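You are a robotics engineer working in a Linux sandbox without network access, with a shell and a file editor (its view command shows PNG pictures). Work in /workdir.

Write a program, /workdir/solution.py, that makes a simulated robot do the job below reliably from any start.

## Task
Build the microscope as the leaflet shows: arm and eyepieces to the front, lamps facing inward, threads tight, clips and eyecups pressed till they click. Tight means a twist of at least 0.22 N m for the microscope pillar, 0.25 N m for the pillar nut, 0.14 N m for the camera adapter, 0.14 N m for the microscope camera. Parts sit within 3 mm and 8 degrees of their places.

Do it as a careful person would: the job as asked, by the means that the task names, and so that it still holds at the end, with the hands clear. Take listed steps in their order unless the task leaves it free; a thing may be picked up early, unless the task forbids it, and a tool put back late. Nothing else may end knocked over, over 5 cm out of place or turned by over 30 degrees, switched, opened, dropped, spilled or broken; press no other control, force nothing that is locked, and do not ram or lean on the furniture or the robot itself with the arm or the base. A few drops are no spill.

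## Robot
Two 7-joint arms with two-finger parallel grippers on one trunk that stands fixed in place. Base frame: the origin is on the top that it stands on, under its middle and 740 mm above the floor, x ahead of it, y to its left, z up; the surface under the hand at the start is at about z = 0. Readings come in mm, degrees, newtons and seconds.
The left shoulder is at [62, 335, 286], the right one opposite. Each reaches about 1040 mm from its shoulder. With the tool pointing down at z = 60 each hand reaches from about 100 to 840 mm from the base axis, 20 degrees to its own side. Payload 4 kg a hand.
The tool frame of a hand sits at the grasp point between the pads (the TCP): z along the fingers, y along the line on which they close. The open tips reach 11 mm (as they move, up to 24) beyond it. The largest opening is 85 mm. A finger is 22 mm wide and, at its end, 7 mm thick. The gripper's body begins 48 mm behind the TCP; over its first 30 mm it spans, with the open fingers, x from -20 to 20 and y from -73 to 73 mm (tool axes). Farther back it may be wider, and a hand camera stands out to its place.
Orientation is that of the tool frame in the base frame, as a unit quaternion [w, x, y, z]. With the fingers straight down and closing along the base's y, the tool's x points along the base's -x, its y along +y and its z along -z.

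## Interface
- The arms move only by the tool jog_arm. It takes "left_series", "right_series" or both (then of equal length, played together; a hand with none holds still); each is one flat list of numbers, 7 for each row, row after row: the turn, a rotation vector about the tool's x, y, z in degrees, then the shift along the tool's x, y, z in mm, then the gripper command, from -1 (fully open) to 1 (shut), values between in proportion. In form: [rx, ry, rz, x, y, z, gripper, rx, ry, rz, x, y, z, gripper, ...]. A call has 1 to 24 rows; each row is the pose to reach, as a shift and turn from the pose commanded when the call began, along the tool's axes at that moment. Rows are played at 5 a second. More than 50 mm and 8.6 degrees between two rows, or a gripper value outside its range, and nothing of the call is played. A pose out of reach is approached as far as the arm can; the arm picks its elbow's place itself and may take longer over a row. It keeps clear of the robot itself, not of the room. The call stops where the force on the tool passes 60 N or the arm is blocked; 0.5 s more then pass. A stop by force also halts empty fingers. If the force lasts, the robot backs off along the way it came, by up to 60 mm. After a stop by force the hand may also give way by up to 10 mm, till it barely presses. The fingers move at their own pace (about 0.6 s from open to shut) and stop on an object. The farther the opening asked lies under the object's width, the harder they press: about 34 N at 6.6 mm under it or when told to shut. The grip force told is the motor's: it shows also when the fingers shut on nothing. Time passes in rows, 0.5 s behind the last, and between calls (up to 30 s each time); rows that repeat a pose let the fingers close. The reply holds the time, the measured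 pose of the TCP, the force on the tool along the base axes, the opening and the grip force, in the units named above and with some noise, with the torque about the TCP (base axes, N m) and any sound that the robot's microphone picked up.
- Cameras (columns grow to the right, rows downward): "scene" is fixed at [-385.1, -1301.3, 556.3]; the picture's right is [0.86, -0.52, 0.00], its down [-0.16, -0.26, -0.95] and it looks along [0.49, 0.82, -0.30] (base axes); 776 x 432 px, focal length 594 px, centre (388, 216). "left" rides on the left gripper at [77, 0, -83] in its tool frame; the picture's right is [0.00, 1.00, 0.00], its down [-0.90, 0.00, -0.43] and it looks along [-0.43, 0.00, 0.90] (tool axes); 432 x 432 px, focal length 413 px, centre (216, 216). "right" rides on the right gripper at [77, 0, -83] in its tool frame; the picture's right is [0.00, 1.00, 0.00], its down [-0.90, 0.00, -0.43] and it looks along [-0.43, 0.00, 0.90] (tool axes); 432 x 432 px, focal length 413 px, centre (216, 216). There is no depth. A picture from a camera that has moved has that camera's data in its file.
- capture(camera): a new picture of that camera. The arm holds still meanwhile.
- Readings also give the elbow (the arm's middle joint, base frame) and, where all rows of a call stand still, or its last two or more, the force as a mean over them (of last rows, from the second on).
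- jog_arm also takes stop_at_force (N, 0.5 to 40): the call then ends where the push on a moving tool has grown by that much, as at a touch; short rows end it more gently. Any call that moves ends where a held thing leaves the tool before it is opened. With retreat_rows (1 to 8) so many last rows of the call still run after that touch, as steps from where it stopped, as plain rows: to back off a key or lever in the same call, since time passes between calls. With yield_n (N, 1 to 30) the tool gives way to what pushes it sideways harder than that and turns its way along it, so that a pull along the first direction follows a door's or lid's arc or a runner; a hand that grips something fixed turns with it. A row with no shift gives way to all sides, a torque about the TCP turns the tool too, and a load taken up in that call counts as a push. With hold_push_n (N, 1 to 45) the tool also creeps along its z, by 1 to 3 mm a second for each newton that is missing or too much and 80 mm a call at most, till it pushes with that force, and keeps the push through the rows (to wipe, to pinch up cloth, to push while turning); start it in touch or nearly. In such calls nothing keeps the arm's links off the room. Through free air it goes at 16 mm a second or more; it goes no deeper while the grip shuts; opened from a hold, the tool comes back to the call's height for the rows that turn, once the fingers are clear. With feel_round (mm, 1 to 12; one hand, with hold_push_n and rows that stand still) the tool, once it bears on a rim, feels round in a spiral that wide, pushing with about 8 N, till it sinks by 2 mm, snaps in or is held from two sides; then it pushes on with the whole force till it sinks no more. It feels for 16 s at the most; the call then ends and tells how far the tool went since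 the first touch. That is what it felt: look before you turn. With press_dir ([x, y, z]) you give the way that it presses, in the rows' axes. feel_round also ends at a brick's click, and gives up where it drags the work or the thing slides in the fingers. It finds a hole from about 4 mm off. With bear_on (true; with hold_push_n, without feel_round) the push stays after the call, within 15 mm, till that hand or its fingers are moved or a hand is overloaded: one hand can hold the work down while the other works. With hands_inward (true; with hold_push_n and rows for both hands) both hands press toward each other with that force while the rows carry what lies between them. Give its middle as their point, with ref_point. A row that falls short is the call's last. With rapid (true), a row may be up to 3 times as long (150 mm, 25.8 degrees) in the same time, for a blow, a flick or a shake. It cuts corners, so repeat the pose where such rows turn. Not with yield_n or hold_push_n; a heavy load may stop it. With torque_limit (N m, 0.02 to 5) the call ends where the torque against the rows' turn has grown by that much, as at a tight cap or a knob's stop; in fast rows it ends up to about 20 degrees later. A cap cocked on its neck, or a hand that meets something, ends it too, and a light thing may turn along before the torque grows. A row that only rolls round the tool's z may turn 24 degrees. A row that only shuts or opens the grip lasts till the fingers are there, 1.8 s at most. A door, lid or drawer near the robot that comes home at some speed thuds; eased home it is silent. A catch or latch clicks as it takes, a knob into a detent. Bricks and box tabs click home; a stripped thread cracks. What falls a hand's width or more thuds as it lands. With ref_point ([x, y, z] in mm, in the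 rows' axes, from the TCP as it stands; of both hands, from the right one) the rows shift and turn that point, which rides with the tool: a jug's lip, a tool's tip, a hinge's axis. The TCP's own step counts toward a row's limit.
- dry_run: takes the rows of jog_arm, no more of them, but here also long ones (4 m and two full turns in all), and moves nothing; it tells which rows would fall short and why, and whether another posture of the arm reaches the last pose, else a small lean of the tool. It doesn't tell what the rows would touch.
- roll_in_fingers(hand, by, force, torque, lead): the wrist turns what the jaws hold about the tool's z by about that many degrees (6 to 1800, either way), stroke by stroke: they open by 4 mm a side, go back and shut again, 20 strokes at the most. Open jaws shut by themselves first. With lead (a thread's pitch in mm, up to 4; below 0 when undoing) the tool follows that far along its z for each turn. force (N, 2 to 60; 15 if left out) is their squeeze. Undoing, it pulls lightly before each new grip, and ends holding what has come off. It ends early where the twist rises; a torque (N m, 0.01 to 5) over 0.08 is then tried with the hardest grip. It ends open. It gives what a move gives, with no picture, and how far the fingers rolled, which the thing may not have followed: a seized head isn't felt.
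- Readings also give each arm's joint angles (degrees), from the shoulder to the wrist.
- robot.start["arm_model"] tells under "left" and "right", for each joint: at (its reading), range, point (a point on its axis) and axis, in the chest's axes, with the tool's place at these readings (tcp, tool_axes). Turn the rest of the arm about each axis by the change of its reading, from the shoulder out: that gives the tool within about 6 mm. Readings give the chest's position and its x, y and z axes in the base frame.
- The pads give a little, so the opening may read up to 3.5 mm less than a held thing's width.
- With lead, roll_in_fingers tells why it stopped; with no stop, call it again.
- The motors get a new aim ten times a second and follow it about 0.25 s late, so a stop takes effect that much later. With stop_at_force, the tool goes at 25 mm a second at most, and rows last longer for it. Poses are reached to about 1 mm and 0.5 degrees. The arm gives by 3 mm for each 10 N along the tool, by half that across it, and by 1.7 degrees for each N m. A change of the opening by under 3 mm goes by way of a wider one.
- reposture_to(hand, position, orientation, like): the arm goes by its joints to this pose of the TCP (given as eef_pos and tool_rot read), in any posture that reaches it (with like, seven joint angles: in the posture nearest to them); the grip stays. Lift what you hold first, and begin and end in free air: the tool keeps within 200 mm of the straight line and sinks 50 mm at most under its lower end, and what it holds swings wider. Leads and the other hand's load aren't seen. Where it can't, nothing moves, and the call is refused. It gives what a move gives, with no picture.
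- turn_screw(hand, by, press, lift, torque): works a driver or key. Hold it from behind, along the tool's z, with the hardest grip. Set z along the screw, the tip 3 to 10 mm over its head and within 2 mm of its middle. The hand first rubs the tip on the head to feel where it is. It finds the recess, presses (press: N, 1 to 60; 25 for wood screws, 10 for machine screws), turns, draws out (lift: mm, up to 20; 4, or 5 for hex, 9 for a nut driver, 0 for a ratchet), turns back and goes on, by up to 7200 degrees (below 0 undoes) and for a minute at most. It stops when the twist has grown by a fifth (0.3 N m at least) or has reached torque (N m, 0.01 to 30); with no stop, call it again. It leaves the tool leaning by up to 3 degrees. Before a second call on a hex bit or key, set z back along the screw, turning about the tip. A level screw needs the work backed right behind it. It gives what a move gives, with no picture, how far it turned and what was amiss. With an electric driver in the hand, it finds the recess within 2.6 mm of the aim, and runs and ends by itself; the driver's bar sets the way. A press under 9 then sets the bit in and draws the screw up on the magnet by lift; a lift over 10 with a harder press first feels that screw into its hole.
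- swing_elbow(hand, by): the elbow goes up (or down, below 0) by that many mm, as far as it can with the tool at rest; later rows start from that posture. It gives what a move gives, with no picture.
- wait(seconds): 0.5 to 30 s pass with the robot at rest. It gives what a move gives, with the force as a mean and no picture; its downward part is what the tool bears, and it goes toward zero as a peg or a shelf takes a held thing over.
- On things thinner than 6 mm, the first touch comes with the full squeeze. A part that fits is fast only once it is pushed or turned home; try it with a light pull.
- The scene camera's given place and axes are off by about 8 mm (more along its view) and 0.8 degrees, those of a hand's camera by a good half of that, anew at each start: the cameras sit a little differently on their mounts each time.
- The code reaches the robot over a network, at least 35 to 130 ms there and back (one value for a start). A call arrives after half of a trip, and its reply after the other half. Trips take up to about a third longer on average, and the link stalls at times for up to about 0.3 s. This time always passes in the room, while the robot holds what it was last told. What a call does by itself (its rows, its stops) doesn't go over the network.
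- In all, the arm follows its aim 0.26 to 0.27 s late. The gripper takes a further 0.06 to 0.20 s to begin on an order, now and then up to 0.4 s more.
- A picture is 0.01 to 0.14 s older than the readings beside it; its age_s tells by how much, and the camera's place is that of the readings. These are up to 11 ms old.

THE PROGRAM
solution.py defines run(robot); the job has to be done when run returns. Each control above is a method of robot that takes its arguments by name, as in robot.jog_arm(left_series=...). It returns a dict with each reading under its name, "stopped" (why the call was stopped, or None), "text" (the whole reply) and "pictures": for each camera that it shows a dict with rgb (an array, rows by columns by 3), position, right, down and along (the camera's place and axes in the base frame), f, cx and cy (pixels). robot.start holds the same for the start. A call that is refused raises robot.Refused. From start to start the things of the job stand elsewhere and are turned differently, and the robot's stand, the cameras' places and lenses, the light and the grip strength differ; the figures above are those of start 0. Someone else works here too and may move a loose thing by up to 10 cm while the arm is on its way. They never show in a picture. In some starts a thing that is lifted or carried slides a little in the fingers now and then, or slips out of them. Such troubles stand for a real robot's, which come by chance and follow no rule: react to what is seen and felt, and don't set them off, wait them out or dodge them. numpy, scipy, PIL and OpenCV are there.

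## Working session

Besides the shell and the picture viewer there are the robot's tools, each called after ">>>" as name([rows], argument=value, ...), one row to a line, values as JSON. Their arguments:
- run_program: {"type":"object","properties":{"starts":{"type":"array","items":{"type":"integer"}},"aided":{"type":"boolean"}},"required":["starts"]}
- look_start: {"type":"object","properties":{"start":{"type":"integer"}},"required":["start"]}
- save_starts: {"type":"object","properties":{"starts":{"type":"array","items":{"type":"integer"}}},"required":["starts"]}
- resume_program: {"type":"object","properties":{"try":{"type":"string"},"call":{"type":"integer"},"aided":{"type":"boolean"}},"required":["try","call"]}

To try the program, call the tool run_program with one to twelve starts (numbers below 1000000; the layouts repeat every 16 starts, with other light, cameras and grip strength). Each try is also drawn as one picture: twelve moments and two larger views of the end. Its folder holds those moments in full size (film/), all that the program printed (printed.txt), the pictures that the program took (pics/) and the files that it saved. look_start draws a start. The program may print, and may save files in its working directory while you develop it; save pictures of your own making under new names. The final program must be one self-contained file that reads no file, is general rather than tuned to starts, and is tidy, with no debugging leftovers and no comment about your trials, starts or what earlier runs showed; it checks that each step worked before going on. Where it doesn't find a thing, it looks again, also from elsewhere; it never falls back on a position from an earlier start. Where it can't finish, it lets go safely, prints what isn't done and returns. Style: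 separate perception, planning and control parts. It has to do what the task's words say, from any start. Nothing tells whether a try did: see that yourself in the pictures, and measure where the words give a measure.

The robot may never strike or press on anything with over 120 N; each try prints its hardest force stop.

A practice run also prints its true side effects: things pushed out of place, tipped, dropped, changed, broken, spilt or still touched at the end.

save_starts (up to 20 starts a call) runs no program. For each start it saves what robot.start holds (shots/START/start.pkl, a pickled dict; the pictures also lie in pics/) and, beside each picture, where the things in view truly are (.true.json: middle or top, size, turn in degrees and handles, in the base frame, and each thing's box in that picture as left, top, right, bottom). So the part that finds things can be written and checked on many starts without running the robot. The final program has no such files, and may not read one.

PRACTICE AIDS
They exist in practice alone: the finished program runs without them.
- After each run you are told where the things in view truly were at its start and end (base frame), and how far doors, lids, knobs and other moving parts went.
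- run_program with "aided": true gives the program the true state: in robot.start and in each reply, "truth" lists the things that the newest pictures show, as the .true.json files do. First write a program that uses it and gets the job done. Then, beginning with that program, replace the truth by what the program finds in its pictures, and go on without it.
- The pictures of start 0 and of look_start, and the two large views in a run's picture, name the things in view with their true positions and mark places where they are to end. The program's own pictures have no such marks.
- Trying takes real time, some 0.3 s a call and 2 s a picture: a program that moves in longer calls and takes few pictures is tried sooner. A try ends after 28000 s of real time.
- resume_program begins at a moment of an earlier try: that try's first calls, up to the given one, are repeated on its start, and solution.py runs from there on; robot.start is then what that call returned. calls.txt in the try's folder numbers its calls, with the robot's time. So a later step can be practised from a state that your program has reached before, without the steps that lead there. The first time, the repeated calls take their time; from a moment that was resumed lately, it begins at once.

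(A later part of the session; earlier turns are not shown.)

View /workdir/tmp/a.png

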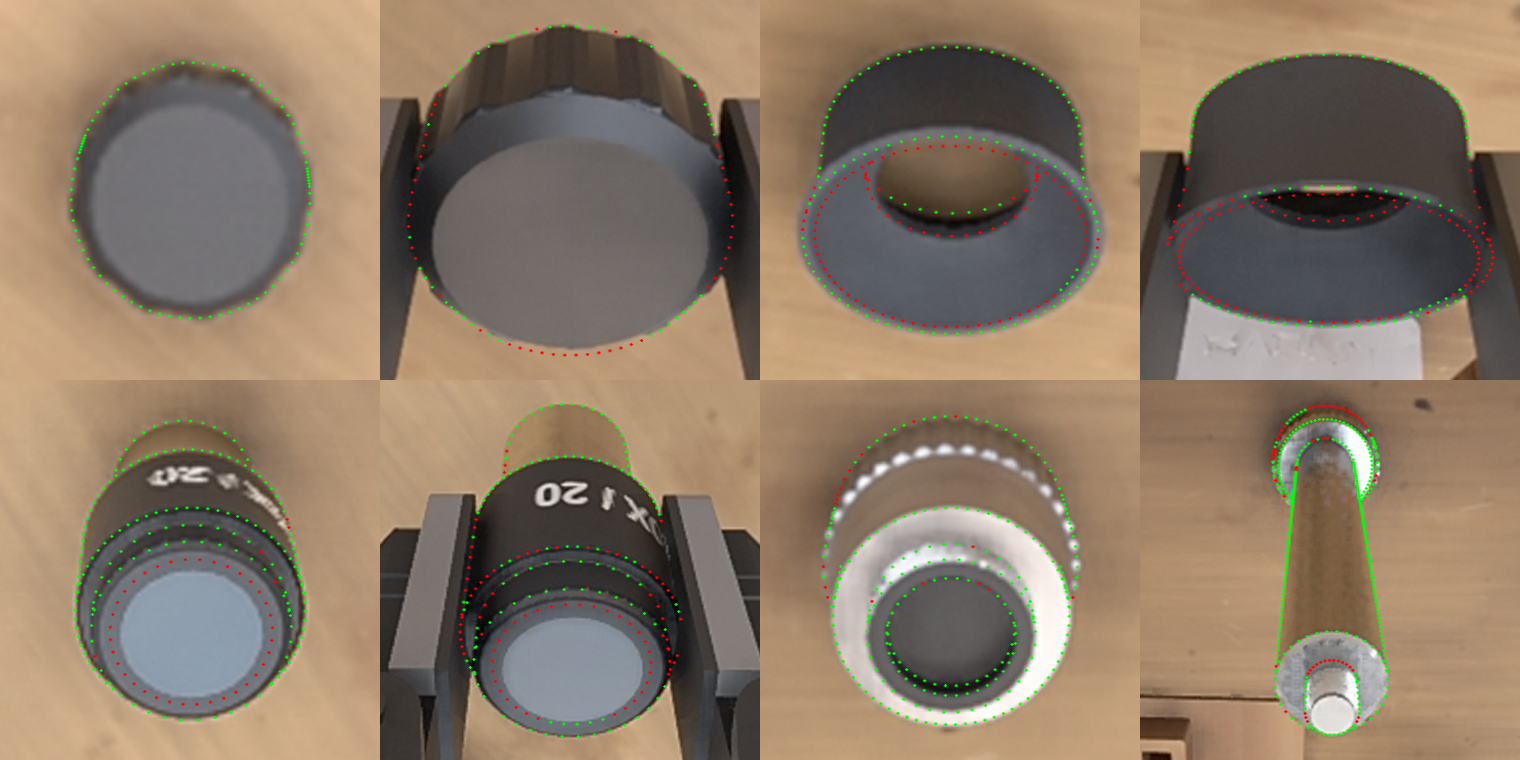

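```bash
cd /workdir && ls && wc -l src/*.py
```

```text
cal.py
crop.py
d2.py
devlib.py
dims.py
e1.py
e2.py
lib.py
lst.py
meas.py
mk.sh
mont.py
pics
pm.py
runs
s1.py
shots
solution.py
src
start0
sv.py
t1.py
t2.py
t3.py
t4.py
tmp
x0.py
x1.py
x2.py
   15 src/00_head.py
  197 src/10_geometry.py
  181 src/20_models.py
  260 src/30_vision.py
   93 src/34_calibration.py
  170 src/36_finding.py
  224 src/50_planning.py
   99 src/60_control.py
 1239 total
```

```bash
cd /workdir && cat src/00_head.py src/10_geometry.py src/20_models.py
```

```text
"""Builds the stereo microscope of the leaflet with a two-armed robot.

The file has five parts: geometry, the models of the parts and of the hand,
perception, planning and control.  The job that ties them together comes last.
Lengths are in mm and angles in degrees; a pose is a 4 x 4 matrix.
"""
import itertools
from dataclasses import dataclass, field
from functools import cached_property, lru_cache

import cv2
import numpy as np
from scipy.spatial import ConvexHull, cKDTree
from scipy.spatial.transform import Rotation


# ======================================================================
# Geometry
# ======================================================================

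UP = np.array([0.0, 0.0, 1.0])


def shift(x=0.0, y=0.0, z=0.0):
    pose = np.eye(4)
    pose[:3, 3] = x, y, z
    return pose


def turn(axis, degrees):
    """The pose turned about the axis 'x', 'y' or 'z'."""
    i = 'xyz'.index(axis)
    j, k = (i + 1) % 3, (i + 2) % 3
    c, s = np.cos(np.radians(degrees)), np.sin(np.radians(degrees))
    pose = np.eye(4)
    pose[j, j], pose[j, k], pose[k, j], pose[k, k] = c, -s, s, c
    return pose


def make_pose(rotation, position):
    pose = np.eye(4)
    pose[:3, :3], pose[:3, 3] = rotation, position
    return pose


def inverse(pose):
    return make_pose(pose[:3, :3].T, -pose[:3, :3].T @ pose[:3, 3])


def apply(pose, points):
    return np.asarray(points, float) @ pose[:3, :3].T + pose[:3, 3]


def from_twist(twist):
    """The pose for a shift (3 numbers) and a rotation vector (3 more)."""
    return make_pose(Rotation.from_rotvec(twist[3:6], degrees=True).as_matrix(), twist[:3])


def to_twist(pose):
    return np.r_[pose[:3, 3], Rotation.from_matrix(pose[:3, :3]).as_rotvec(degrees=True)]


def gap(a, b):
    """The distance and the angle between two poses."""
    twist = to_twist(inverse(a) @ b)
    return np.linalg.norm(twist[:3]), np.linalg.norm(twist[3:])


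def between(a, b, share):
    return a @ from_twist(to_twist(inverse(a) @ b) * share)


def unit(vector):
    return vector / np.maximum(np.linalg.norm(vector, axis=-1, keepdims=True), 1e-9)


def heading(vector):
    return np.degrees(np.arctan2(vector[1], vector[0]))


def angle_between(a, b):
    return np.degrees(np.arccos(np.clip(unit(a) @ unit(b), -1, 1)))


def wrap(degrees):
    return (degrees + 180) % 360 - 180


def lathe(profile, pose=np.eye(4), sides=36):
    """A round solid.  The profile lists (radius, z) points, from below over the
    outside to the top; a third entry gives the material from that point on."""
    angles = np.linspace(0, 2 * np.pi, sides, endpoint=False)
    rings = [np.c_[r * np.cos(angles), r * np.sin(angles), np.full(sides, z)] for r, z, *_ in profile]
    return apply(pose, rings), materials_along(profile)


def slab(length, width, corner, profile, pose=np.eye(4)):
    """A solid with the outline of a rounded rectangle.  The profile lists
    (inset, z) points as for lathe; an inset of None stands for the middle."""
    steps = 5 if corner > 2 else 1
    angles = np.radians([90 * (side + k / steps) for side in range(4) for k in range(steps + 1)])
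    signs = np.repeat([[1, 1], [-1, 1], [-1, -1], [1, -1]], steps + 1, axis=0)
    rings = []
    for inset, z, *_ in profile:
        ring = np.zeros((len(angles), 2))
        if inset is not None:
            radius = max(corner - inset, 0.2)
            ring = signs * ([length / 2 - inset - radius, width / 2 - inset - radius])
            ring = ring + radius * np.c_[np.cos(angles), np.sin(angles)]
        rings.append(np.c_[ring, np.full(len(ring), z)])
    return apply(pose, rings), materials_along(profile)


def block(xs, ys, zs, material, corner=0.2, bevel=0.0):
    """A box between the given bounds."""
    profile = [(None, zs[0], material), (0, zs[0]), (0, zs[1]), (None, zs[1])]
    if bevel:
        profile[1:3] = [(bevel, zs[0]), (0, zs[0] + bevel), (0, zs[1] - bevel), (bevel, zs[1])]
    return slab(xs[1] - xs[0], ys[1] - ys[0], corner, profile, shift(np.mean(xs), np.mean(ys)))


def rod(start, end, radius, material):
    """A cylinder between two points."""
    start, end = np.array(start, float), np.array(end, float)
    length = np.linalg.norm(end - start)
    rotation = Rotation.align_vectors([end - start], [UP])[0].as_matrix()
    profile = [(0, 0, material), (radius, 0), (radius, length), (0, length)]
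    return lathe(profile, make_pose(rotation, start), 16)


def materials_along(profile):
    materials = []
    for point in profile[:-1]:
        materials.append(point[2] if len(point) > 2 else materials[-1])
    return materials


class Mesh:
    """The flat faces of some solids, with points along their edges."""

    def __init__(self, solids):
        quads, materials, ends, sides = [], [], [], []
        count = 0
        for rings, ring_materials in solids:
            bands, n = len(rings) - 1, rings.shape[1]
            following = np.roll(rings, -1, axis=1)
            quads.append(np.stack([rings[:-1], following[:-1], following[1:], rings[1:]], 2).reshape(-1, 4, 3))
            materials.append(np.repeat(ring_materials, n))
            face = count + np.arange(bands * n).reshape(bands, n)
            closed = np.allclose(rings[0], rings[-1])
            below, above = (np.roll(face, 1, 0), face) if closed else (face[:-1], face[1:])
            rim = slice(0, -1) if closed else slice(1, -1)
            ends += [np.stack([rings[rim], following[rim]], 2).reshape(-1, 2, 3),
                     np.stack([rings[:-1], rings[1:]], 2).reshape(-1, 2, 3)]
            sides += [np.c_[below.ravel(), above.ravel()], np.c_[np.roll(face, 1, 1).ravel(), face.ravel()]]
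            count += bands * n
        self.quads, self.materials = np.vstack(quads), np.concatenate(materials)
        cross = np.cross(self.quads[:, 2] - self.quads[:, 0], self.quads[:, 3] - self.quads[:, 1])
        self.normals, self.areas = unit(cross), np.linalg.norm(cross, axis=1) / 2
        self.centres = self.quads.mean(1)
        self.edge_ends, self.edge_faces = np.vstack(ends), np.vstack(sides)
        corners = self.quads.reshape(-1, 3)
        self.low, self.high = corners.min(0), corners.max(0)
        self.middle = (self.low + self.high) / 2
        self.radius = np.linalg.norm(corners - self.middle, axis=1).max()

    @cached_property
    def edge_samples(self):
        """Points on the edges that can show: point, direction, length, both faces, whether it is a crease."""
        first, second = self.edge_faces.T
        bend = (self.normals[first] * self.normals[second]).sum(1)
        painted = self.materials[first] != self.materials[second]
        along = self.edge_ends[:, 1] - self.edge_ends[:, 0]
        length = np.linalg.norm(along, axis=1)
        counts = np.where(((bend < 0.9999) | painted) & (length > 0.5), np.ceil(length / 2.5), 0).astype(int)
        edge = np.repeat(np.arange(len(counts)), counts)
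        share = (np.arange(len(edge)) - (np.cumsum(counts) - counts)[edge] + 0.5) / counts[edge]
        points = self.edge_ends[edge, 0] + along[edge] * share[:, None]
        crease = (bend < 0.5) | painted
        return points, unit(along[edge]), length[edge] / counts[edge], self.edge_faces[edge], crease[edge]

    def scatter(self, count, weights=1.0):
        """Points spread evenly over the faces, and the face of each."""
        total = np.cumsum(self.areas * weights)
        index = np.arange(count)
        face = np.searchsorted(total, (index + 0.5) / count * total[-1])
        u, v = (index * 0.7548777 % 1)[:, None], (index * 0.5698403 % 1)[:, None]
        a, b, c, d = self.quads[face].transpose(1, 0, 2)
        near, far = np.linalg.norm(b - a, axis=1)[:, None], np.linalg.norm(c - d, axis=1)[:, None]
        v = v * (near + far) / (near + np.sqrt(near ** 2 + v * (far ** 2 - near ** 2)) + 1e-9)
        return (a + (b - a) * u) * (1 - v) + (d + (c - d) * u) * v, face

    @cached_property
    def cloud(self):
        """Points some 4 mm apart that stand for the solid in collision tests."""
        points = np.vstack([self.scatter(int(self.areas.sum() / 8))[0], self.edge_samples[0]])
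        return points[np.unique(np.floor(points / 4).astype(int), axis=0, return_index=True)[1]]

    @cached_property
    def mass_centre(self):
        triangles = np.vstack([self.quads[:, :3], self.quads[:, [0, 2, 3]]]) - self.middle
        volumes = np.linalg.det(triangles)
        return self.middle + volumes @ triangles.sum(1) / 4 / volumes.sum()

    def toppled(self, down):
        """The pose in which it comes to rest on the plane z = 0, if set down with that direction downward."""
        planes = ConvexHull(self.quads.reshape(-1, 3) - self.mass_centre).equations
        for _ in range(8):
            plane = planes[np.argmax(planes[:, :3] @ down / -planes[:, 3])]
            down = plane[:3]
        rotation = Rotation.align_vectors([-UP], [down])[0].as_matrix()
        return make_pose(rotation, -plane[3] * UP - rotation @ self.mass_centre)


# ======================================================================
# Models of the parts and of the hand
# ======================================================================

DARK, WHITE, CHROME, BLUE, RED, BRASS, GREY, WOOD = range(8)
TINTS = np.array([[45, 45, 48], [205, 203, 200], [160, 160, 160], [25, 70, 170],
                  [185, 25, 22], [170, 130, 30], [80, 82, 90], [150, 108, 68]], float)


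def tube_mesh(inner, outer, height, material):
    return Mesh([lathe([(inner, 0, material), (outer, 0), (outer, height), (inner, height), (inner, 0)])])


def base_mesh():
    solids = [slab(210, 180, 18, [(None, 0, WHITE), (2.6, 0), (0, 2.6), (0, 17.4), (2.6, 20), (None, 20)]),
              lathe([(4.7, 20, CHROME), (4.7, 33.8), (4, 34.5), (0, 34.5)], shift(75), 20),
              lathe([(34.7, 20, WHITE), (34.7, 22.6), (29.5, 22.6, GREY), (29.5, 20.5), (0, 20.5)], shift(-20), 48)]
    for side in (-1, 1):
        solids += [lathe([(7, 20, CHROME), (7, 27.7), (2.9, 27.7), (2.9, 20), (0, 20)], shift(26, 22 * side), 20),
                   slab(23, 23, 1.5, [(0, 20, DARK), (0, 42), (4.9, 42), (4.9, 22), (None, 22)], shift(-20, 72 * side))]
    return Mesh(solids)


def clip_mesh():
    return Mesh([lathe([(0, 0, CHROME), (2.4, 0), (2.4, 7.3), (6, 7.3), (6, 18), (5, 19), (0, 19)], sides=20),
                 block((-42, -4), (-3.8, 3.8), (8.5, 9.3), CHROME)])


def lamp_mesh():
    neck = [(0, 0, 44.5), (0, 0, 65.7), (5, 0, 77), (16.5, 0, 79)]
    shade = [(0, 0, DARK), (9, 0), (9, 15), (5, 21), (0, 21)]
    return Mesh([block((-6, 6), (-6, 6), (0, 22), DARK), block((-8, 8), (-8, 8), (22, 44.5), DARK, 1.2),
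                 *(rod(a, b, 3.9, CHROME) for a, b in zip(neck, neck[1:])),
                 lathe(shade, shift(30, 0, 65.4) @ turn('y', -43), 24)])


def arm_mesh():
    knob = [(0, 26.3, DARK), (17, 26.3), (17, 43.8), (14, 46.8), (0, 46.8)]
    return Mesh([block((-28, 28), (-25, 25), (0, 60), WHITE, 6),
                 lathe([(11.5, 60.05, WHITE), (11.49, 60.1, GREY), (0, 60.1)]),
                 block((-40, -28), (-15, 15), (15.5, 55.5), DARK),
                 block((-66, -28), (-19.6, 19.6), (0, 15.3), WHITE),
                 lathe([(26.5, 0, WHITE), (35, 0), (35, 15.4), (26.5, 15.4), (26.5, 0)], shift(-95), 48),
                 *(lathe(knob, shift(-11, 0, 35.5) @ turn('x', angle)) for angle in (-90, 90))])


def tube_mouth(side):
    """The mouth of one of the head's two eyepiece tubes."""
    return shift(-49, 31 * side, 69.7) @ turn('y', -45)


def head_mesh():
    tube = [(15.5, -50, WHITE), (15.5, -24, DARK), (15.5, 0), (12.1, 0), (12.1, -24), (0, -24)]
    return Mesh([lathe([(0, 0, DARK), (20, 0), (20, 11)]),
                 block((-28, 28), (-47, 47), (11, 51), WHITE, 6, 4),
                 lathe([(16, 51, DARK), (16, 65), (10.8, 65), (10.8, 51.5, GREY), (0, 51.5)], shift(9)),
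                 *(lathe(tube, tube_mouth(side)) for side in (-1, 1))])


MESHES = {
    'base': base_mesh(),
    'disc': Mesh([lathe([(0, 0, DARK), (29, 0), (29, 8), (0, 8)], sides=48)]),
    'clip': clip_mesh(),
    'lamp': lamp_mesh(),
    'pillar': Mesh([lathe([(0, 0, CHROME), (20.3, 0), (20.3, 12), (18, 16), (11, 16), (11, 199), (5, 199),
                           (5, 210.3), (4.3, 211), (0, 211)])]),
    'sleeve': tube_mesh(11.5, 17, 104, DARK),
    'arm': arm_mesh(),
    'collar': tube_mesh(12, 19, 20, BLUE),
    'nut': Mesh([lathe([(0, 0, DARK), (19.7, 0), (19.7, 15.6), (15.3, 20, GREY), (0, 20)])]),
    'zoom': Mesh([lathe([(0, 0, DARK), (22.7, 0), (22.7, 18.5, WHITE), (26, 18.5), (26, 48), (29, 48), (29, 56, DARK),
                         (29.5, 56), (29.5, 76), (29, 76, WHITE), (29, 100), (21, 100), (21, 90), (0, 90)], sides=48)]),
    'head': head_mesh(),
    'relay': Mesh([lathe([(0, 0, BRASS), (10, 0), (10, 26), (7.3, 26, GREY), (0, 26)])]),
    'adapter': Mesh([lathe([(0, 0, CHROME), (20, 0), (20, 19), (17, 23), (17, 38), (11.7, 38, DARK), (11.7, 44),
                            (9, 44), (9, 41), (0, 41)])]),
    'camera': Mesh([lathe([(0, 0, DARK), (16.7, 0), (16.7, 8)]),
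                    slab(48, 48, 5, [(None, 8, RED), (0, 8), (0, 44.2), (0.8, 45), (4, 45, GREY), (None, 45)])]),
    'eyepiece': Mesh([lathe([(0, 0, CHROME), (11.2, 0), (11.2, 24.5, DARK), (15, 24.5), (15, 46.6), (12.7, 46.6),
                             (12.7, 52), (9.2, 52, GREY), (0, 52)])]),
    'eyecup': Mesh([lathe([(13, 0, DARK), (16.8, 0), (16.8, 9), (18.5, 17), (17.4, 17), (10.2, 7), (10.2, 5.6),
                           (13, 5.6), (13, 0)])]),
}


# Things that stay where they are.  A rack's frame lies under the first thing that it holds.
LAMP_RACK = Mesh([block((-20, 64), (-22.5, 92.5), (0, 3), WOOD, 3),
                  *(slab(26, 26, 1, [(0, 3, WOOD), (0, 24), (6.3, 24), (6.3, 3), (None, 3)], shift(y=y)) for y in (0, 70))])
PEDESTAL = Mesh([lathe([(47, 0, WHITE), (47, 290), (35, 330), (0, 340)], sides=20)])
MAST = Mesh([lathe([(38, 0, GREY), (38, 90), (0, 90)], sides=16), rod((0, 0, 60), (-260, 0, 620), 24, GREY)])


def fingertip_reach(width):
    """How far the fingertips stand out beyond the TCP."""
    return np.interp(width, [0, 15, 42, 65, 85], [23.9, 24.3, 22.3, 17.9, 10.9])


def finger_boxes(width):
    """The bounds (x, y, z) of the links of both fingers in the tool frame."""
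    tip, inner = fingertip_reach(width), width / 2
    links = [(11, inner, inner + 7, tip - 38, tip), (11, inner + 7, inner + 14, tip - 45, tip - 8),
             (14, inner, inner + 32, tip - 58, tip - 38), (20, inner / 2, 50 + 0.28 * width, -50, tip - 50)]
    return [((-half, half), sorted((side * near, side * far)), (back, front))
            for half, near, far, back, front in links for side in (-1, 1)]


def hand_boxes(width):
    """The fingers, the gripper's body and the cameras on it."""
    spread = 62 + 0.14 * width
    return np.array(finger_boxes(width) + [
        ((-20, 20), (-spread, spread), (-95, -46)), ((-57, 97), (-23, 23), (-140, -76)),
        ((-38, 38), (-42, 42), (-140, -88)), ((-45, 90), (-46, 46), (-190, -140))])


@dataclass(frozen=True)
class Grip:
    """Where the fingers take a part: across a width, with their tips no lower than the floor."""
    width: float
    floor: float
    azimuths: tuple = tuple(range(0, 360, 15))
    centre: float = 0.0
    most_tilt: float = 50.0


GRIPS = {
    'disc': Grip(58, 3.4, most_tilt=30),
    'clip': Grip(12, 10.5),
    'lamp': Grip(16, 24.5, (0, 180)),
    'pillar': Grip(22, 165, most_tilt=20),
    'sleeve': Grip(34, 72),
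    'arm': Grip(68, 37, (90, 270), centre=-6, most_tilt=40),
    'collar': Grip(38, 3),
    'nut': Grip(39, 3),
    'zoom': Grip(58, 77),
    'head': Grip(32, 52.7, centre=9, most_tilt=40),
    'relay': Grip(20, 15.5),
    'adapter': Grip(34, 24.5),
    'camera': Grip(48, 20, (0, 90, 180, 270)),
    'eyepiece': Grip(30, 27),
    'eyecup': Grip(35, 2.5),
}

# The turn about its own axis after which a part looks the same; 0 for round parts.
SYMMETRY = {kind: 0 for kind in MESHES} | {'base': 360, 'clip': 360, 'lamp': 360, 'arm': 360, 'head': 360, 'camera': 90}


@dataclass(frozen=True)
class Step:
    """A step of the leaflet: a part goes in by a depth, to its seat on a part built before."""
    name: str
    kind: str
    onto: str
    seat: np.ndarray
    depth: float
    click: bool = False
    torque: float = 0.0


STEPS = [
    Step('stage disc', 'disc', 'base', shift(-20, 0, 20.5), 2.5),
    *(Step(f'{name} clip', 'clip', 'base', shift(26, 22 * side, 20.4), 7.3, click=True)
      for name, side in (('first', 1), ('second', -1))),
    *(Step(f'{name} lamp', 'lamp', 'base', shift(-20, 72 * side, 20) @ turn('z', -90 * side), 22)
      for name, side in (('first', 1), ('second', -1))),
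    Step('pillar', 'pillar', 'base', shift(75, 0, 20), 14.5, torque=0.22),
    Step('riser sleeve', 'sleeve', 'pillar', shift(z=16), 195),
    Step('focus arm', 'arm', 'base', shift(75, 0, 140), 91),
    Step('collar', 'collar', 'focus arm', shift(z=60), 31),
    Step('pillar nut', 'nut', 'collar', shift(z=20), 11, torque=0.25),
    Step('zoom body', 'zoom', 'focus arm', shift(-95, 0, 15.4 - 48), 48),
    Step('viewing head', 'head', 'focus arm', shift(-95, 0, 15.4 + 52 - 11), 11),
    Step('relay lens', 'relay', 'viewing head', shift(9, 0, 51.5), 13.5),
    Step('camera adapter', 'adapter', 'viewing head', shift(9, 0, 57), 8, torque=0.14),
    Step('camera', 'camera', 'camera adapter', shift(z=38), 6, torque=0.14),
    *(Step(f'{name} eyepiece', 'eyepiece', 'viewing head', tube_mouth(side) @ shift(z=-24.5), 24.5)
      for name, side in (('first', 1), ('second', -1))),
    *(Step(f'{name} eyecup', 'eyecup', f'{name} eyepiece', shift(z=46.6), 5.4, click=True)
      for name in ('first', 'second')),
]
```

```bash
cd /workdir && cat src/30_vision.py src/34_calibration.py
```

```text
# ======================================================================
# Perception
# ======================================================================

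@dataclass(eq=False)
class Body:
    """A mesh at a pose."""
    mesh: Mesh
    pose: np.ndarray


class View:
    """A picture, the pose of its camera (x right, y down, z along) and the robot's own parts in sight."""

    def __init__(self, picture, camera, mount_error=np.eye(4), own_parts=()):
        axes = np.c_[picture['right'], picture['down'], picture['along']]
        self.told = make_pose(Rotation.from_matrix(axes).as_matrix(), picture['position'])
        self.pose = self.told @ mount_error
        self.camera, self.rgb = camera, picture['rgb']
        self.focal = picture['f']
        self.centre = np.array([picture['cx'], picture['cy']]) - 0.5
        self.size = np.array(self.rgb.shape[1::-1])
        self.own_parts = list(own_parts)

    @property
    def eye(self):
        return self.pose[:3, 3]

    def project(self, points):
        """The pixels of some points, and their depths."""
        local = (points - self.eye) @ self.pose[:3, :3]
        depth = local[..., 2]
        return self.centre + self.focal * local[..., :2] / np.maximum(depth, 1)[..., None], depth

    def rays(self, pixels):
        flat = (np.asarray(pixels) - self.centre) / self.focal
        return flat @ self.pose[:3, :2].T + self.pose[:3, 2]

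    def on_plane(self, pixels, z=0.0):
        rays = self.rays(pixels)
        return self.eye + rays * (z - self.eye[2]) / np.minimum(rays[..., 2:], -0.05)

    def inside(self, pixels, margin=2):
        return ((pixels > margin) & (pixels < self.size - 1 - margin)).all(-1)

    def hidden(self, points, bodies, slack=1.0):
        """Which points lie behind one of the bodies."""
        pixels, depths = self.project(points)
        result = np.zeros(len(points), bool)
        if not len(points):
            return result
        for body in bodies:
            eye = apply(inverse(body.pose), self.eye)
            mesh = body.mesh
            facing = ((eye - mesh.centres) * mesh.normals).sum(1) > 0
            corners, corner_depths = self.project(apply(body.pose, mesh.quads[facing]))
            low, high = corners.min(1), corners.max(1)
            near = np.flatnonzero((corner_depths.min(1) > 5) & (low < pixels.max(0)).all(1)
                                  & (high > pixels.min(0)).all(1))
            u, v = pixels[:, :1], pixels[:, 1:]
            point, face = np.nonzero((u > low[near, 0]) & (u < high[near, 0]) & (v > low[near, 1]) & (v < high[near, 1]))
            face = near[face]
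            side = np.roll(corners[face], -1, 1) - corners[face]
            offset = pixels[point, None] - corners[face]
            within = (side[..., 0] * offset[..., 1] - side[..., 1] * offset[..., 0] <= 1e-9).all(1)
            local = apply(inverse(body.pose), points[point])
            normals = mesh.normals[facing][face]
            behind = ((mesh.centres[facing][face] - local) * normals).sum(1)
            slant = (unit(eye - local) * normals).sum(1)
            result[point[within & (behind > slack * slant + 0.02)]] = True
        return result

    @cached_property
    def smooth(self):
        return blur(self.rgb, 0.6)

    def silhouette(self, bodies, margin=0):
        """The pixels that some bodies cover."""
        mask = np.zeros(self.rgb.shape[:2], np.uint8)
        for body in bodies:
            corners, depths = self.project(apply(body.pose, body.mesh.quads))
            for quad in np.rint(corners[depths.min(1) > 5]).astype(np.int32):
                cv2.fillConvexPoly(mask, quad, 1)
        return cv2.dilate(mask, np.ones((2 * margin + 1,) * 2, np.uint8)) > 0

    @cached_property
    def hues(self):
        """The brightness, warmth and greenness of each pixel, measured against the desk's wood."""
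        red, green, blue = np.log(self.smooth + 8).transpose(2, 0, 1)
        level, warmth, greenness = (red + green + blue) / 3, red - blue, green - (red + blue) / 2
        wooden = (warmth > 0.33) & (warmth < 0.9) & (np.abs(greenness - 0.04) < 0.08)
        weight = wooden + np.float32(1e-4)
        usual = [np.median(plane[wooden]) if wooden.sum() > 500 else default
                 for plane, default in ((warmth, 0.6), (greenness, 0.04))]
        return level - blur(level * weight, 25) / blur(weight, 25), warmth - usual[0], greenness - usual[1]

    @cached_property
    def likeness(self):
        """How much each pixel looks like each material, from 0 to 1."""
        level, warmth, greenness = self.hues
        neutral = band(warmth, -1.1, -0.3, 0.12) * band(greenness, -0.16, 0.08, 0.05)
        planes = {DARK: neutral * band(level, -9, -0.1, 0.2), WHITE: neutral * band(level, -0.15, 9, 0.2),
                  CHROME: neutral * band(level, -0.7, 9, 0.3), GREY: neutral * band(level, -9, 0.25, 0.2),
                  BLUE: band(warmth, -9, -1.3, 0.2), RED: band(greenness, -9, -0.35, 0.1) * band(warmth, 0.3, 9, 0.2),
                  BRASS: band(warmth, 0.3, 9, 0.2) * band(greenness, 0.12, 9, 0.06),
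                  WOOD: band(warmth, -0.2, 0.6, 0.1) * band(greenness, -0.11, 0.08, 0.04)}
        return np.dstack([planes[material] for material in sorted(planes)])


def blur(image, sigma):
    return cv2.GaussianBlur(image.astype(np.float32), (0, 0), sigma)


def band(values, low, high, softness):
    """1 well between the bounds, 0 well outside."""
    return np.clip(0.5 + np.minimum(values - low, high - values) / (2 * softness), 0, 1)


def sample(image, pixels):
    pixels = pixels.astype(np.float32)
    return cv2.remap(image, pixels[..., 0], pixels[..., 1], cv2.INTER_LINEAR, borderMode=cv2.BORDER_REPLICATE)


class Outline:
    """The edges that a body shows in a view, and the edges of the picture across each of them."""

    STEP = 0.5

    def __init__(self, body, view, others=(), reach=6.0, most=500):
        mesh = body.mesh
        points, directions, lengths, faces, crease = mesh.edge_samples
        eye = apply(inverse(body.pose), view.eye)
        facing = (((eye - mesh.centres) * mesh.normals).sum(1) > 0)[faces]
        rim = facing[:, 0] != facing[:, 1]
        index = np.flatnonzero(rim | (crease & facing.all(1)))
        pixels, depths = view.project(apply(body.pose, points[index]))
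        self.total = lengths[index].sum()
        index = index[view.inside(pixels, 4) & (depths > 20)]
        index = index[np.unique(np.linspace(0, len(index) - 1, min(len(index), 2 * most)).astype(int))]
        index = index[~view.hidden(apply(body.pose, points[index]), [body])]
        self.unblocked = ~view.hidden(apply(body.pose, points[index]), list(others) + view.own_parts, 0.3)
        self.index = index = index[self.unblocked]
        self.view = view
        self.points = apply(body.pose, points[index])
        self.pixels, self.depths = view.project(self.points)
        tangent = view.project(apply(body.pose, points[index] + 0.1 * directions[index]))[0] - self.pixels
        size = np.linalg.norm(tangent, axis=1) * 10 * lengths[index]
        tangent = unit(tangent)
        inner = np.where(facing[index, 0], faces[index, 0], faces[index, 1])
        outer = faces[index].sum(1) - inner
        inward = mesh.centres[inner] - points[index]
        inward = inward - directions[index] * (inward * directions[index]).sum(1, keepdims=True)
        inward = view.project(apply(body.pose, points[index] + 0.1 * unit(inward)))[0] - self.pixels
        normals = tangent[:, ::-1] * [1, -1]
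        self.normals = normals * np.where((normals * inward).sum(1) > 0, -1, 1)[:, None]
        self.rim = rim[index]
        self.inner, self.outer = mesh.materials[inner], np.where(self.rim, WOOD, mesh.materials[outer])
        plain = ~self.rim & (self.inner == self.outer)
        self.weights = np.minimum(size, 5) * np.where(plain, 0.35, 1.0)
        self.offsets = np.arange(-np.ceil(reach), np.ceil(reach) + 0.01, self.STEP)
        if len(index):
            self.find_edges(tangent)

    def find_edges(self, tangent):
        """Notes the strength and the exact place of each edge on the lines across the outline."""
        span = np.r_[self.offsets[0] - 2 * self.STEP, self.offsets[0] - self.STEP, self.offsets,
                     self.offsets[-1] + self.STEP, self.offsets[-1] + 2 * self.STEP]
        line = self.pixels[:, None] + span[:, None] * self.normals[:, None]
        colours = sum(sample(self.view.smooth, line + k * tangent[:, None]) for k in (-1.2, 0, 1.2)) / 3
        slope = (colours[:, 2:] - colours[:, :-2]) / (2 * self.STEP)
        steep = np.linalg.norm(slope, axis=2)
        left, middle, right = steep[:, :-2], steep[:, 1:-1], steep[:, 2:]
        peak = (middle >= left) & (middle > right)
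        self.places = self.offsets + self.STEP * peak * (left - right) / np.minimum(2 * (left + right - 2 * middle), -1e-6)
        expected = unit(TINTS[self.outer] - TINTS[self.inner])
        expected[(self.inner == CHROME) | (self.outer == CHROME)] = 0
        agreement = (slope[:, 1:-1] * expected[:, None]).sum(2) / (middle + 1e-6)
        self.strengths = peak * middle ** 2 / (middle ** 2 + 100) * np.where(agreement < -0.2, 0.2, 1.0)
        self.strengths *= (0.6 + 0.4 * middle / (middle.max(1, keepdims=True) + 1e-6))

    def jacobian(self, pivot):
        """How far each point moves across its edge for a twist about the pivot."""
        axes = self.view.pose[:3, :3]
        flat = (self.pixels - self.view.centre) / self.view.focal
        pull = np.c_[self.normals, -(self.normals * flat).sum(1)] @ axes.T * (self.view.focal / self.depths)[:, None]
        return np.c_[pull @ pivot[:3, :3], np.radians(np.cross(self.points - pivot[:3, 3], pull)) @ pivot[:3, :3]]

    def nearest(self, expected, width):
        """The edge that best fits each expected offset, and how well."""
        fitness = self.strengths * np.exp(-0.5 * ((self.places - expected[:, None]) / width) ** 2)
        best = fitness.argmax(1)
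        rows = np.arange(len(best))
        return self.places[rows, best], fitness[rows, best]

    def landscape(self, width):
        """How well an edge fits at each offset."""
        result = self.strengths.copy()
        for k in range(1, min(int(2.5 * width / self.STEP) + 1, result.shape[1])):
            fade = np.exp(-0.5 * (k * self.STEP / width) ** 2)
            result[:, k:] = np.maximum(result[:, k:], self.strengths[:, :-k] * fade)
            result[:, :-k] = np.maximum(result[:, :-k], self.strengths[:, k:] * fade)
        return result


@dataclass
class Fit:
    pose: np.ndarray
    support: float      # the share of the outline that lies on edges of the pictures
    length: float       # the length of that outline in pixels


def fit_pose(body, views, spread, others=(), pivot=None, search=True):
    """Moves a body till its outline lies on the edges in the views.  The spread
    tells how far it may be off along and about the axes of the pivot."""
    pivot = shift(*apply(body.pose, body.mesh.middle * [1, 1, 0])) if pivot is None else pivot
    spread = np.maximum(np.array(spread, float), 1e-3)
    twist = np.zeros(6)
    pose, support, length = body.pose, 0.0, 0.0
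    for stage in range(0 if search else 1, 3):
        reach = 4.0
        if stage == 0:
            arm = np.linalg.norm(apply(pose, body.mesh.middle) - pivot[:3, 3]) + body.mesh.radius
            scale = max(view.focal / np.linalg.norm(view.eye - apply(pose, body.mesh.middle)) for view in views)
            reach = np.clip(2.2 * scale * np.hypot(spread[:3].max(), np.radians(spread[3:].max()) * arm), 4, 45)
        outlines = [Outline(Body(body.mesh, pose), view, others, reach) for view in views]
        outlines = [outline for outline in outlines if len(outline.index)]
        if sum(len(outline.index) for outline in outlines) < 12:
            return Fit(body.pose, 0.0, 0.0)
        jacobian = np.vstack([outline.jacobian(pivot) for outline in outlines])
        weights = np.concatenate([outline.weights for outline in outlines])
        step = search_twist(outlines, jacobian, weights, spread, reach) if stage == 0 else np.zeros(6)
        cuts = np.cumsum([len(outline.index) for outline in outlines])[:-1]
        for width in ((2.0, 1.5, 1.2), (1.5, 1.2, 1.0, 1.0), (1.0, 1.0, 1.0))[stage]:
            found = [outline.nearest(expected, width) for outline, expected in zip(outlines, np.split(jacobian @ step, cuts))]
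            places, fitness = np.concatenate(found, axis=1)
            weighted = jacobian * (weights * fitness / 12)[:, None]
            step = np.linalg.solve(weighted.T @ jacobian + np.diag(spread ** -2), weighted.T @ places - twist / spread ** 2)
        twist = twist + step
        pose = pivot @ from_twist(twist) @ inverse(pivot) @ body.pose
        length = weights.sum()
        support = (weights * fitness).sum() / length
    return Fit(pose, support, length)


def search_twist(outlines, jacobian, weights, spread, reach):
    """Tries many twists, first widely and then round the best ones."""
    random = np.random.default_rng(0)
    keep = np.unique(np.linspace(0, len(weights) - 1, 300).astype(int))
    best = np.zeros((1, 6))
    for share, width, count in ((1.1, max(reach / 10, 1.2), 2500), (0.25, max(reach / 20, 1.0), 60), (0.08, 1.0, 40)):
        landscape = np.vstack([outline.landscape(width) for outline in outlines])[keep]
        landscape = np.pad(landscape, ((0, 0), (1, 1)))
        tried = np.vstack([best, (best[:, None] + random.normal(size=(len(best), count, 6)) * spread * share).reshape(-1, 6)])
        cells = np.rint(tried @ jacobian[keep].T / Outline.STEP).astype(int) + landscape.shape[1] // 2
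        scores = landscape[np.arange(len(keep)), np.clip(cells, 0, landscape.shape[1] - 1)] @ weights[keep]
        scores = scores / weights[keep].sum() - 0.005 * ((tried / spread) ** 2).sum(1)
        best = tried[np.argsort(-scores)[:20]]
    return best[0]



class DeskPicture:
    """The grain of the bare desk in a view, and spots on it that are easy to find again."""

    HALF = 11

    def __init__(self, view):
        self.view = view
        scale = view.focal / np.linalg.norm(view.on_plane(view.centre) - view.eye)
        grey = np.log(view.rgb.sum(2, dtype=np.float32) + 10)
        self.grain = blur(grey, scale) - blur(grey, 4 * scale)
        wood = (blur(view.likeness[..., WOOD], 2 * scale) > 0.6).astype(np.uint8)
        wood[[0, -1]], wood[:, [0, -1]] = 0, 0
        self.bare = (cv2.distanceTransform(wood, cv2.DIST_L2, 3) > 1.4 * self.HALF * scale).astype(np.uint8)
        spots = cv2.goodFeaturesToTrack(self.grain, 90, 0.002, 14 * scale, mask=self.bare, blockSize=int(7 * scale) | 1)
        self.spots = np.zeros((0, 2)) if spots is None else spots[:, 0].astype(float)

    def patches(self, places, half):
        """Squares of the desk, seen from straight above with a pixel for each mm."""
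        steps = np.arange(-half, half + 1)
        square = np.stack([*np.meshgrid(steps, steps), np.zeros((len(steps),) * 2)], -1).reshape(-1, 3)
        return sample(self.grain, self.view.project(places[:, None] + square)[0]).reshape(-1, len(steps), len(steps))

    def matches(self, other, reach):
        """Pixels of this view and of another one that show the same spots."""
        places = self.view.on_plane(self.spots)
        pixels = other.view.project(places)[0]
        seen = other.view.inside(pixels)
        seen[seen] = other.bare[tuple(pixels[seen].astype(int).T[::-1])]
        chosen, pairs = np.flatnonzero(seen)[:25], []
        if len(chosen) < 3:
            return None
        for i, patch, area in zip(chosen, self.patches(places[chosen], self.HALF),
                                  other.patches(places[chosen], self.HALF + reach)):
            offset = correlation_peak(cv2.matchTemplate(area, patch, cv2.TM_CCOEFF_NORMED))
            if offset is not None:
                pairs.append([self.spots[i], other.view.project(places[i] + [*offset, 0])[0]])
        return np.array(pairs) if len(pairs) >= 3 else None


def correlation_peak(scores):
    """How far the peak lies from the middle, or None if there is no clear one."""
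    _, best, _, (u, v) = cv2.minMaxLoc(scores)
    if best < 0.72 or not (0 < u < len(scores) - 1 and 0 < v < len(scores) - 1):
        return None
    near = scores[v - 1:v + 2, u - 1:u + 2].astype(float)
    cross = (near[0, 0] + near[2, 2] - near[0, 2] - near[2, 0]) / 4
    bend = np.array([[near[1] @ [1, -2, 1], cross], [cross, near[:, 1] @ [1, -2, 1]]])
    if np.linalg.eigvalsh(bend)[1] > -0.015:
        return None
    slope = np.array([near[1, 2] - near[1, 0], near[2, 1] - near[0, 1]]) / 2
    return np.array([u, v]) - len(scores) // 2 - np.linalg.solve(bend, slope)


def calibrate(views, errors, reaches=(14, 4)):
    """Finds how the cameras sit on their mounts, so that overlapping views agree on the desk's grain.
    Each view may also be a little off on its own.  Corrects the views and returns the mounts' errors."""
    cameras = sorted(errors)
    first = 6 * len(cameras)
    state = np.concatenate([*(to_twist(errors[camera]) for camera in cameras), np.zeros(2 * len(views))])
    prior = np.r_[np.tile([6, 6, 9, 0.6, 0.6, 0.6], len(cameras)), np.full(2 * len(views), 0.3)] ** -2.0
    columns = [np.r_[6 * cameras.index(view.camera) + np.arange(6), first + 2 * i + np.arange(2)]
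               for i, view in enumerate(views)]

    def locate(i, pixels, values):
        views[i].pose = shift(*values[6:]) @ views[i].told @ from_twist(values[:6])
        return views[i].on_plane(pixels)[:, :2].ravel()

    def linearise(i, pixels):
        moved = [locate(i, pixels, state[columns[i]] + step) for step in np.eye(8) * 0.01]
        places = locate(i, pixels, state[columns[i]])
        jacobian = np.zeros((len(places), len(state)))
        jacobian[:, columns[i]] = (np.array(moved) - places).T / 0.01
        return np.c_[jacobian, places]

    desks = [DeskPicture(view) for view in views]
    for reach in reaches:
        pairs = [(i, j, desks[i].matches(desks[j], reach)) for i, j in itertools.combinations(range(len(views)), 2)]
        rows = [linearise(i, found[:, 0]) - linearise(j, found[:, 1]) for i, j, found in pairs if found is not None]
        if not rows:
            break
        jacobian, misses = np.vstack(rows)[:, :-1], np.vstack(rows)[:, -1]
        step = np.zeros(len(state))
        for tolerance in np.geomspace(reach / 3, 0.25, 8):
            distances = np.linalg.norm((misses + jacobian @ step).reshape(-1, 2), axis=1).repeat(2)
            weighted = jacobian.T / (tolerance ** 2 + distances ** 2)
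            step = -np.linalg.solve(weighted @ jacobian + np.diag(prior), weighted @ misses + prior * state)
        state += step
        for i, view in enumerate(views):
            locate(i, view.centre[None], state[columns[i]])
        print(len(misses)//2, state[:first], np.median(distances), state[first:].std())  # DEBUG
    return {camera: from_twist(state[6 * i:6 * i + 6]) for i, camera in enumerate(cameras)}
```

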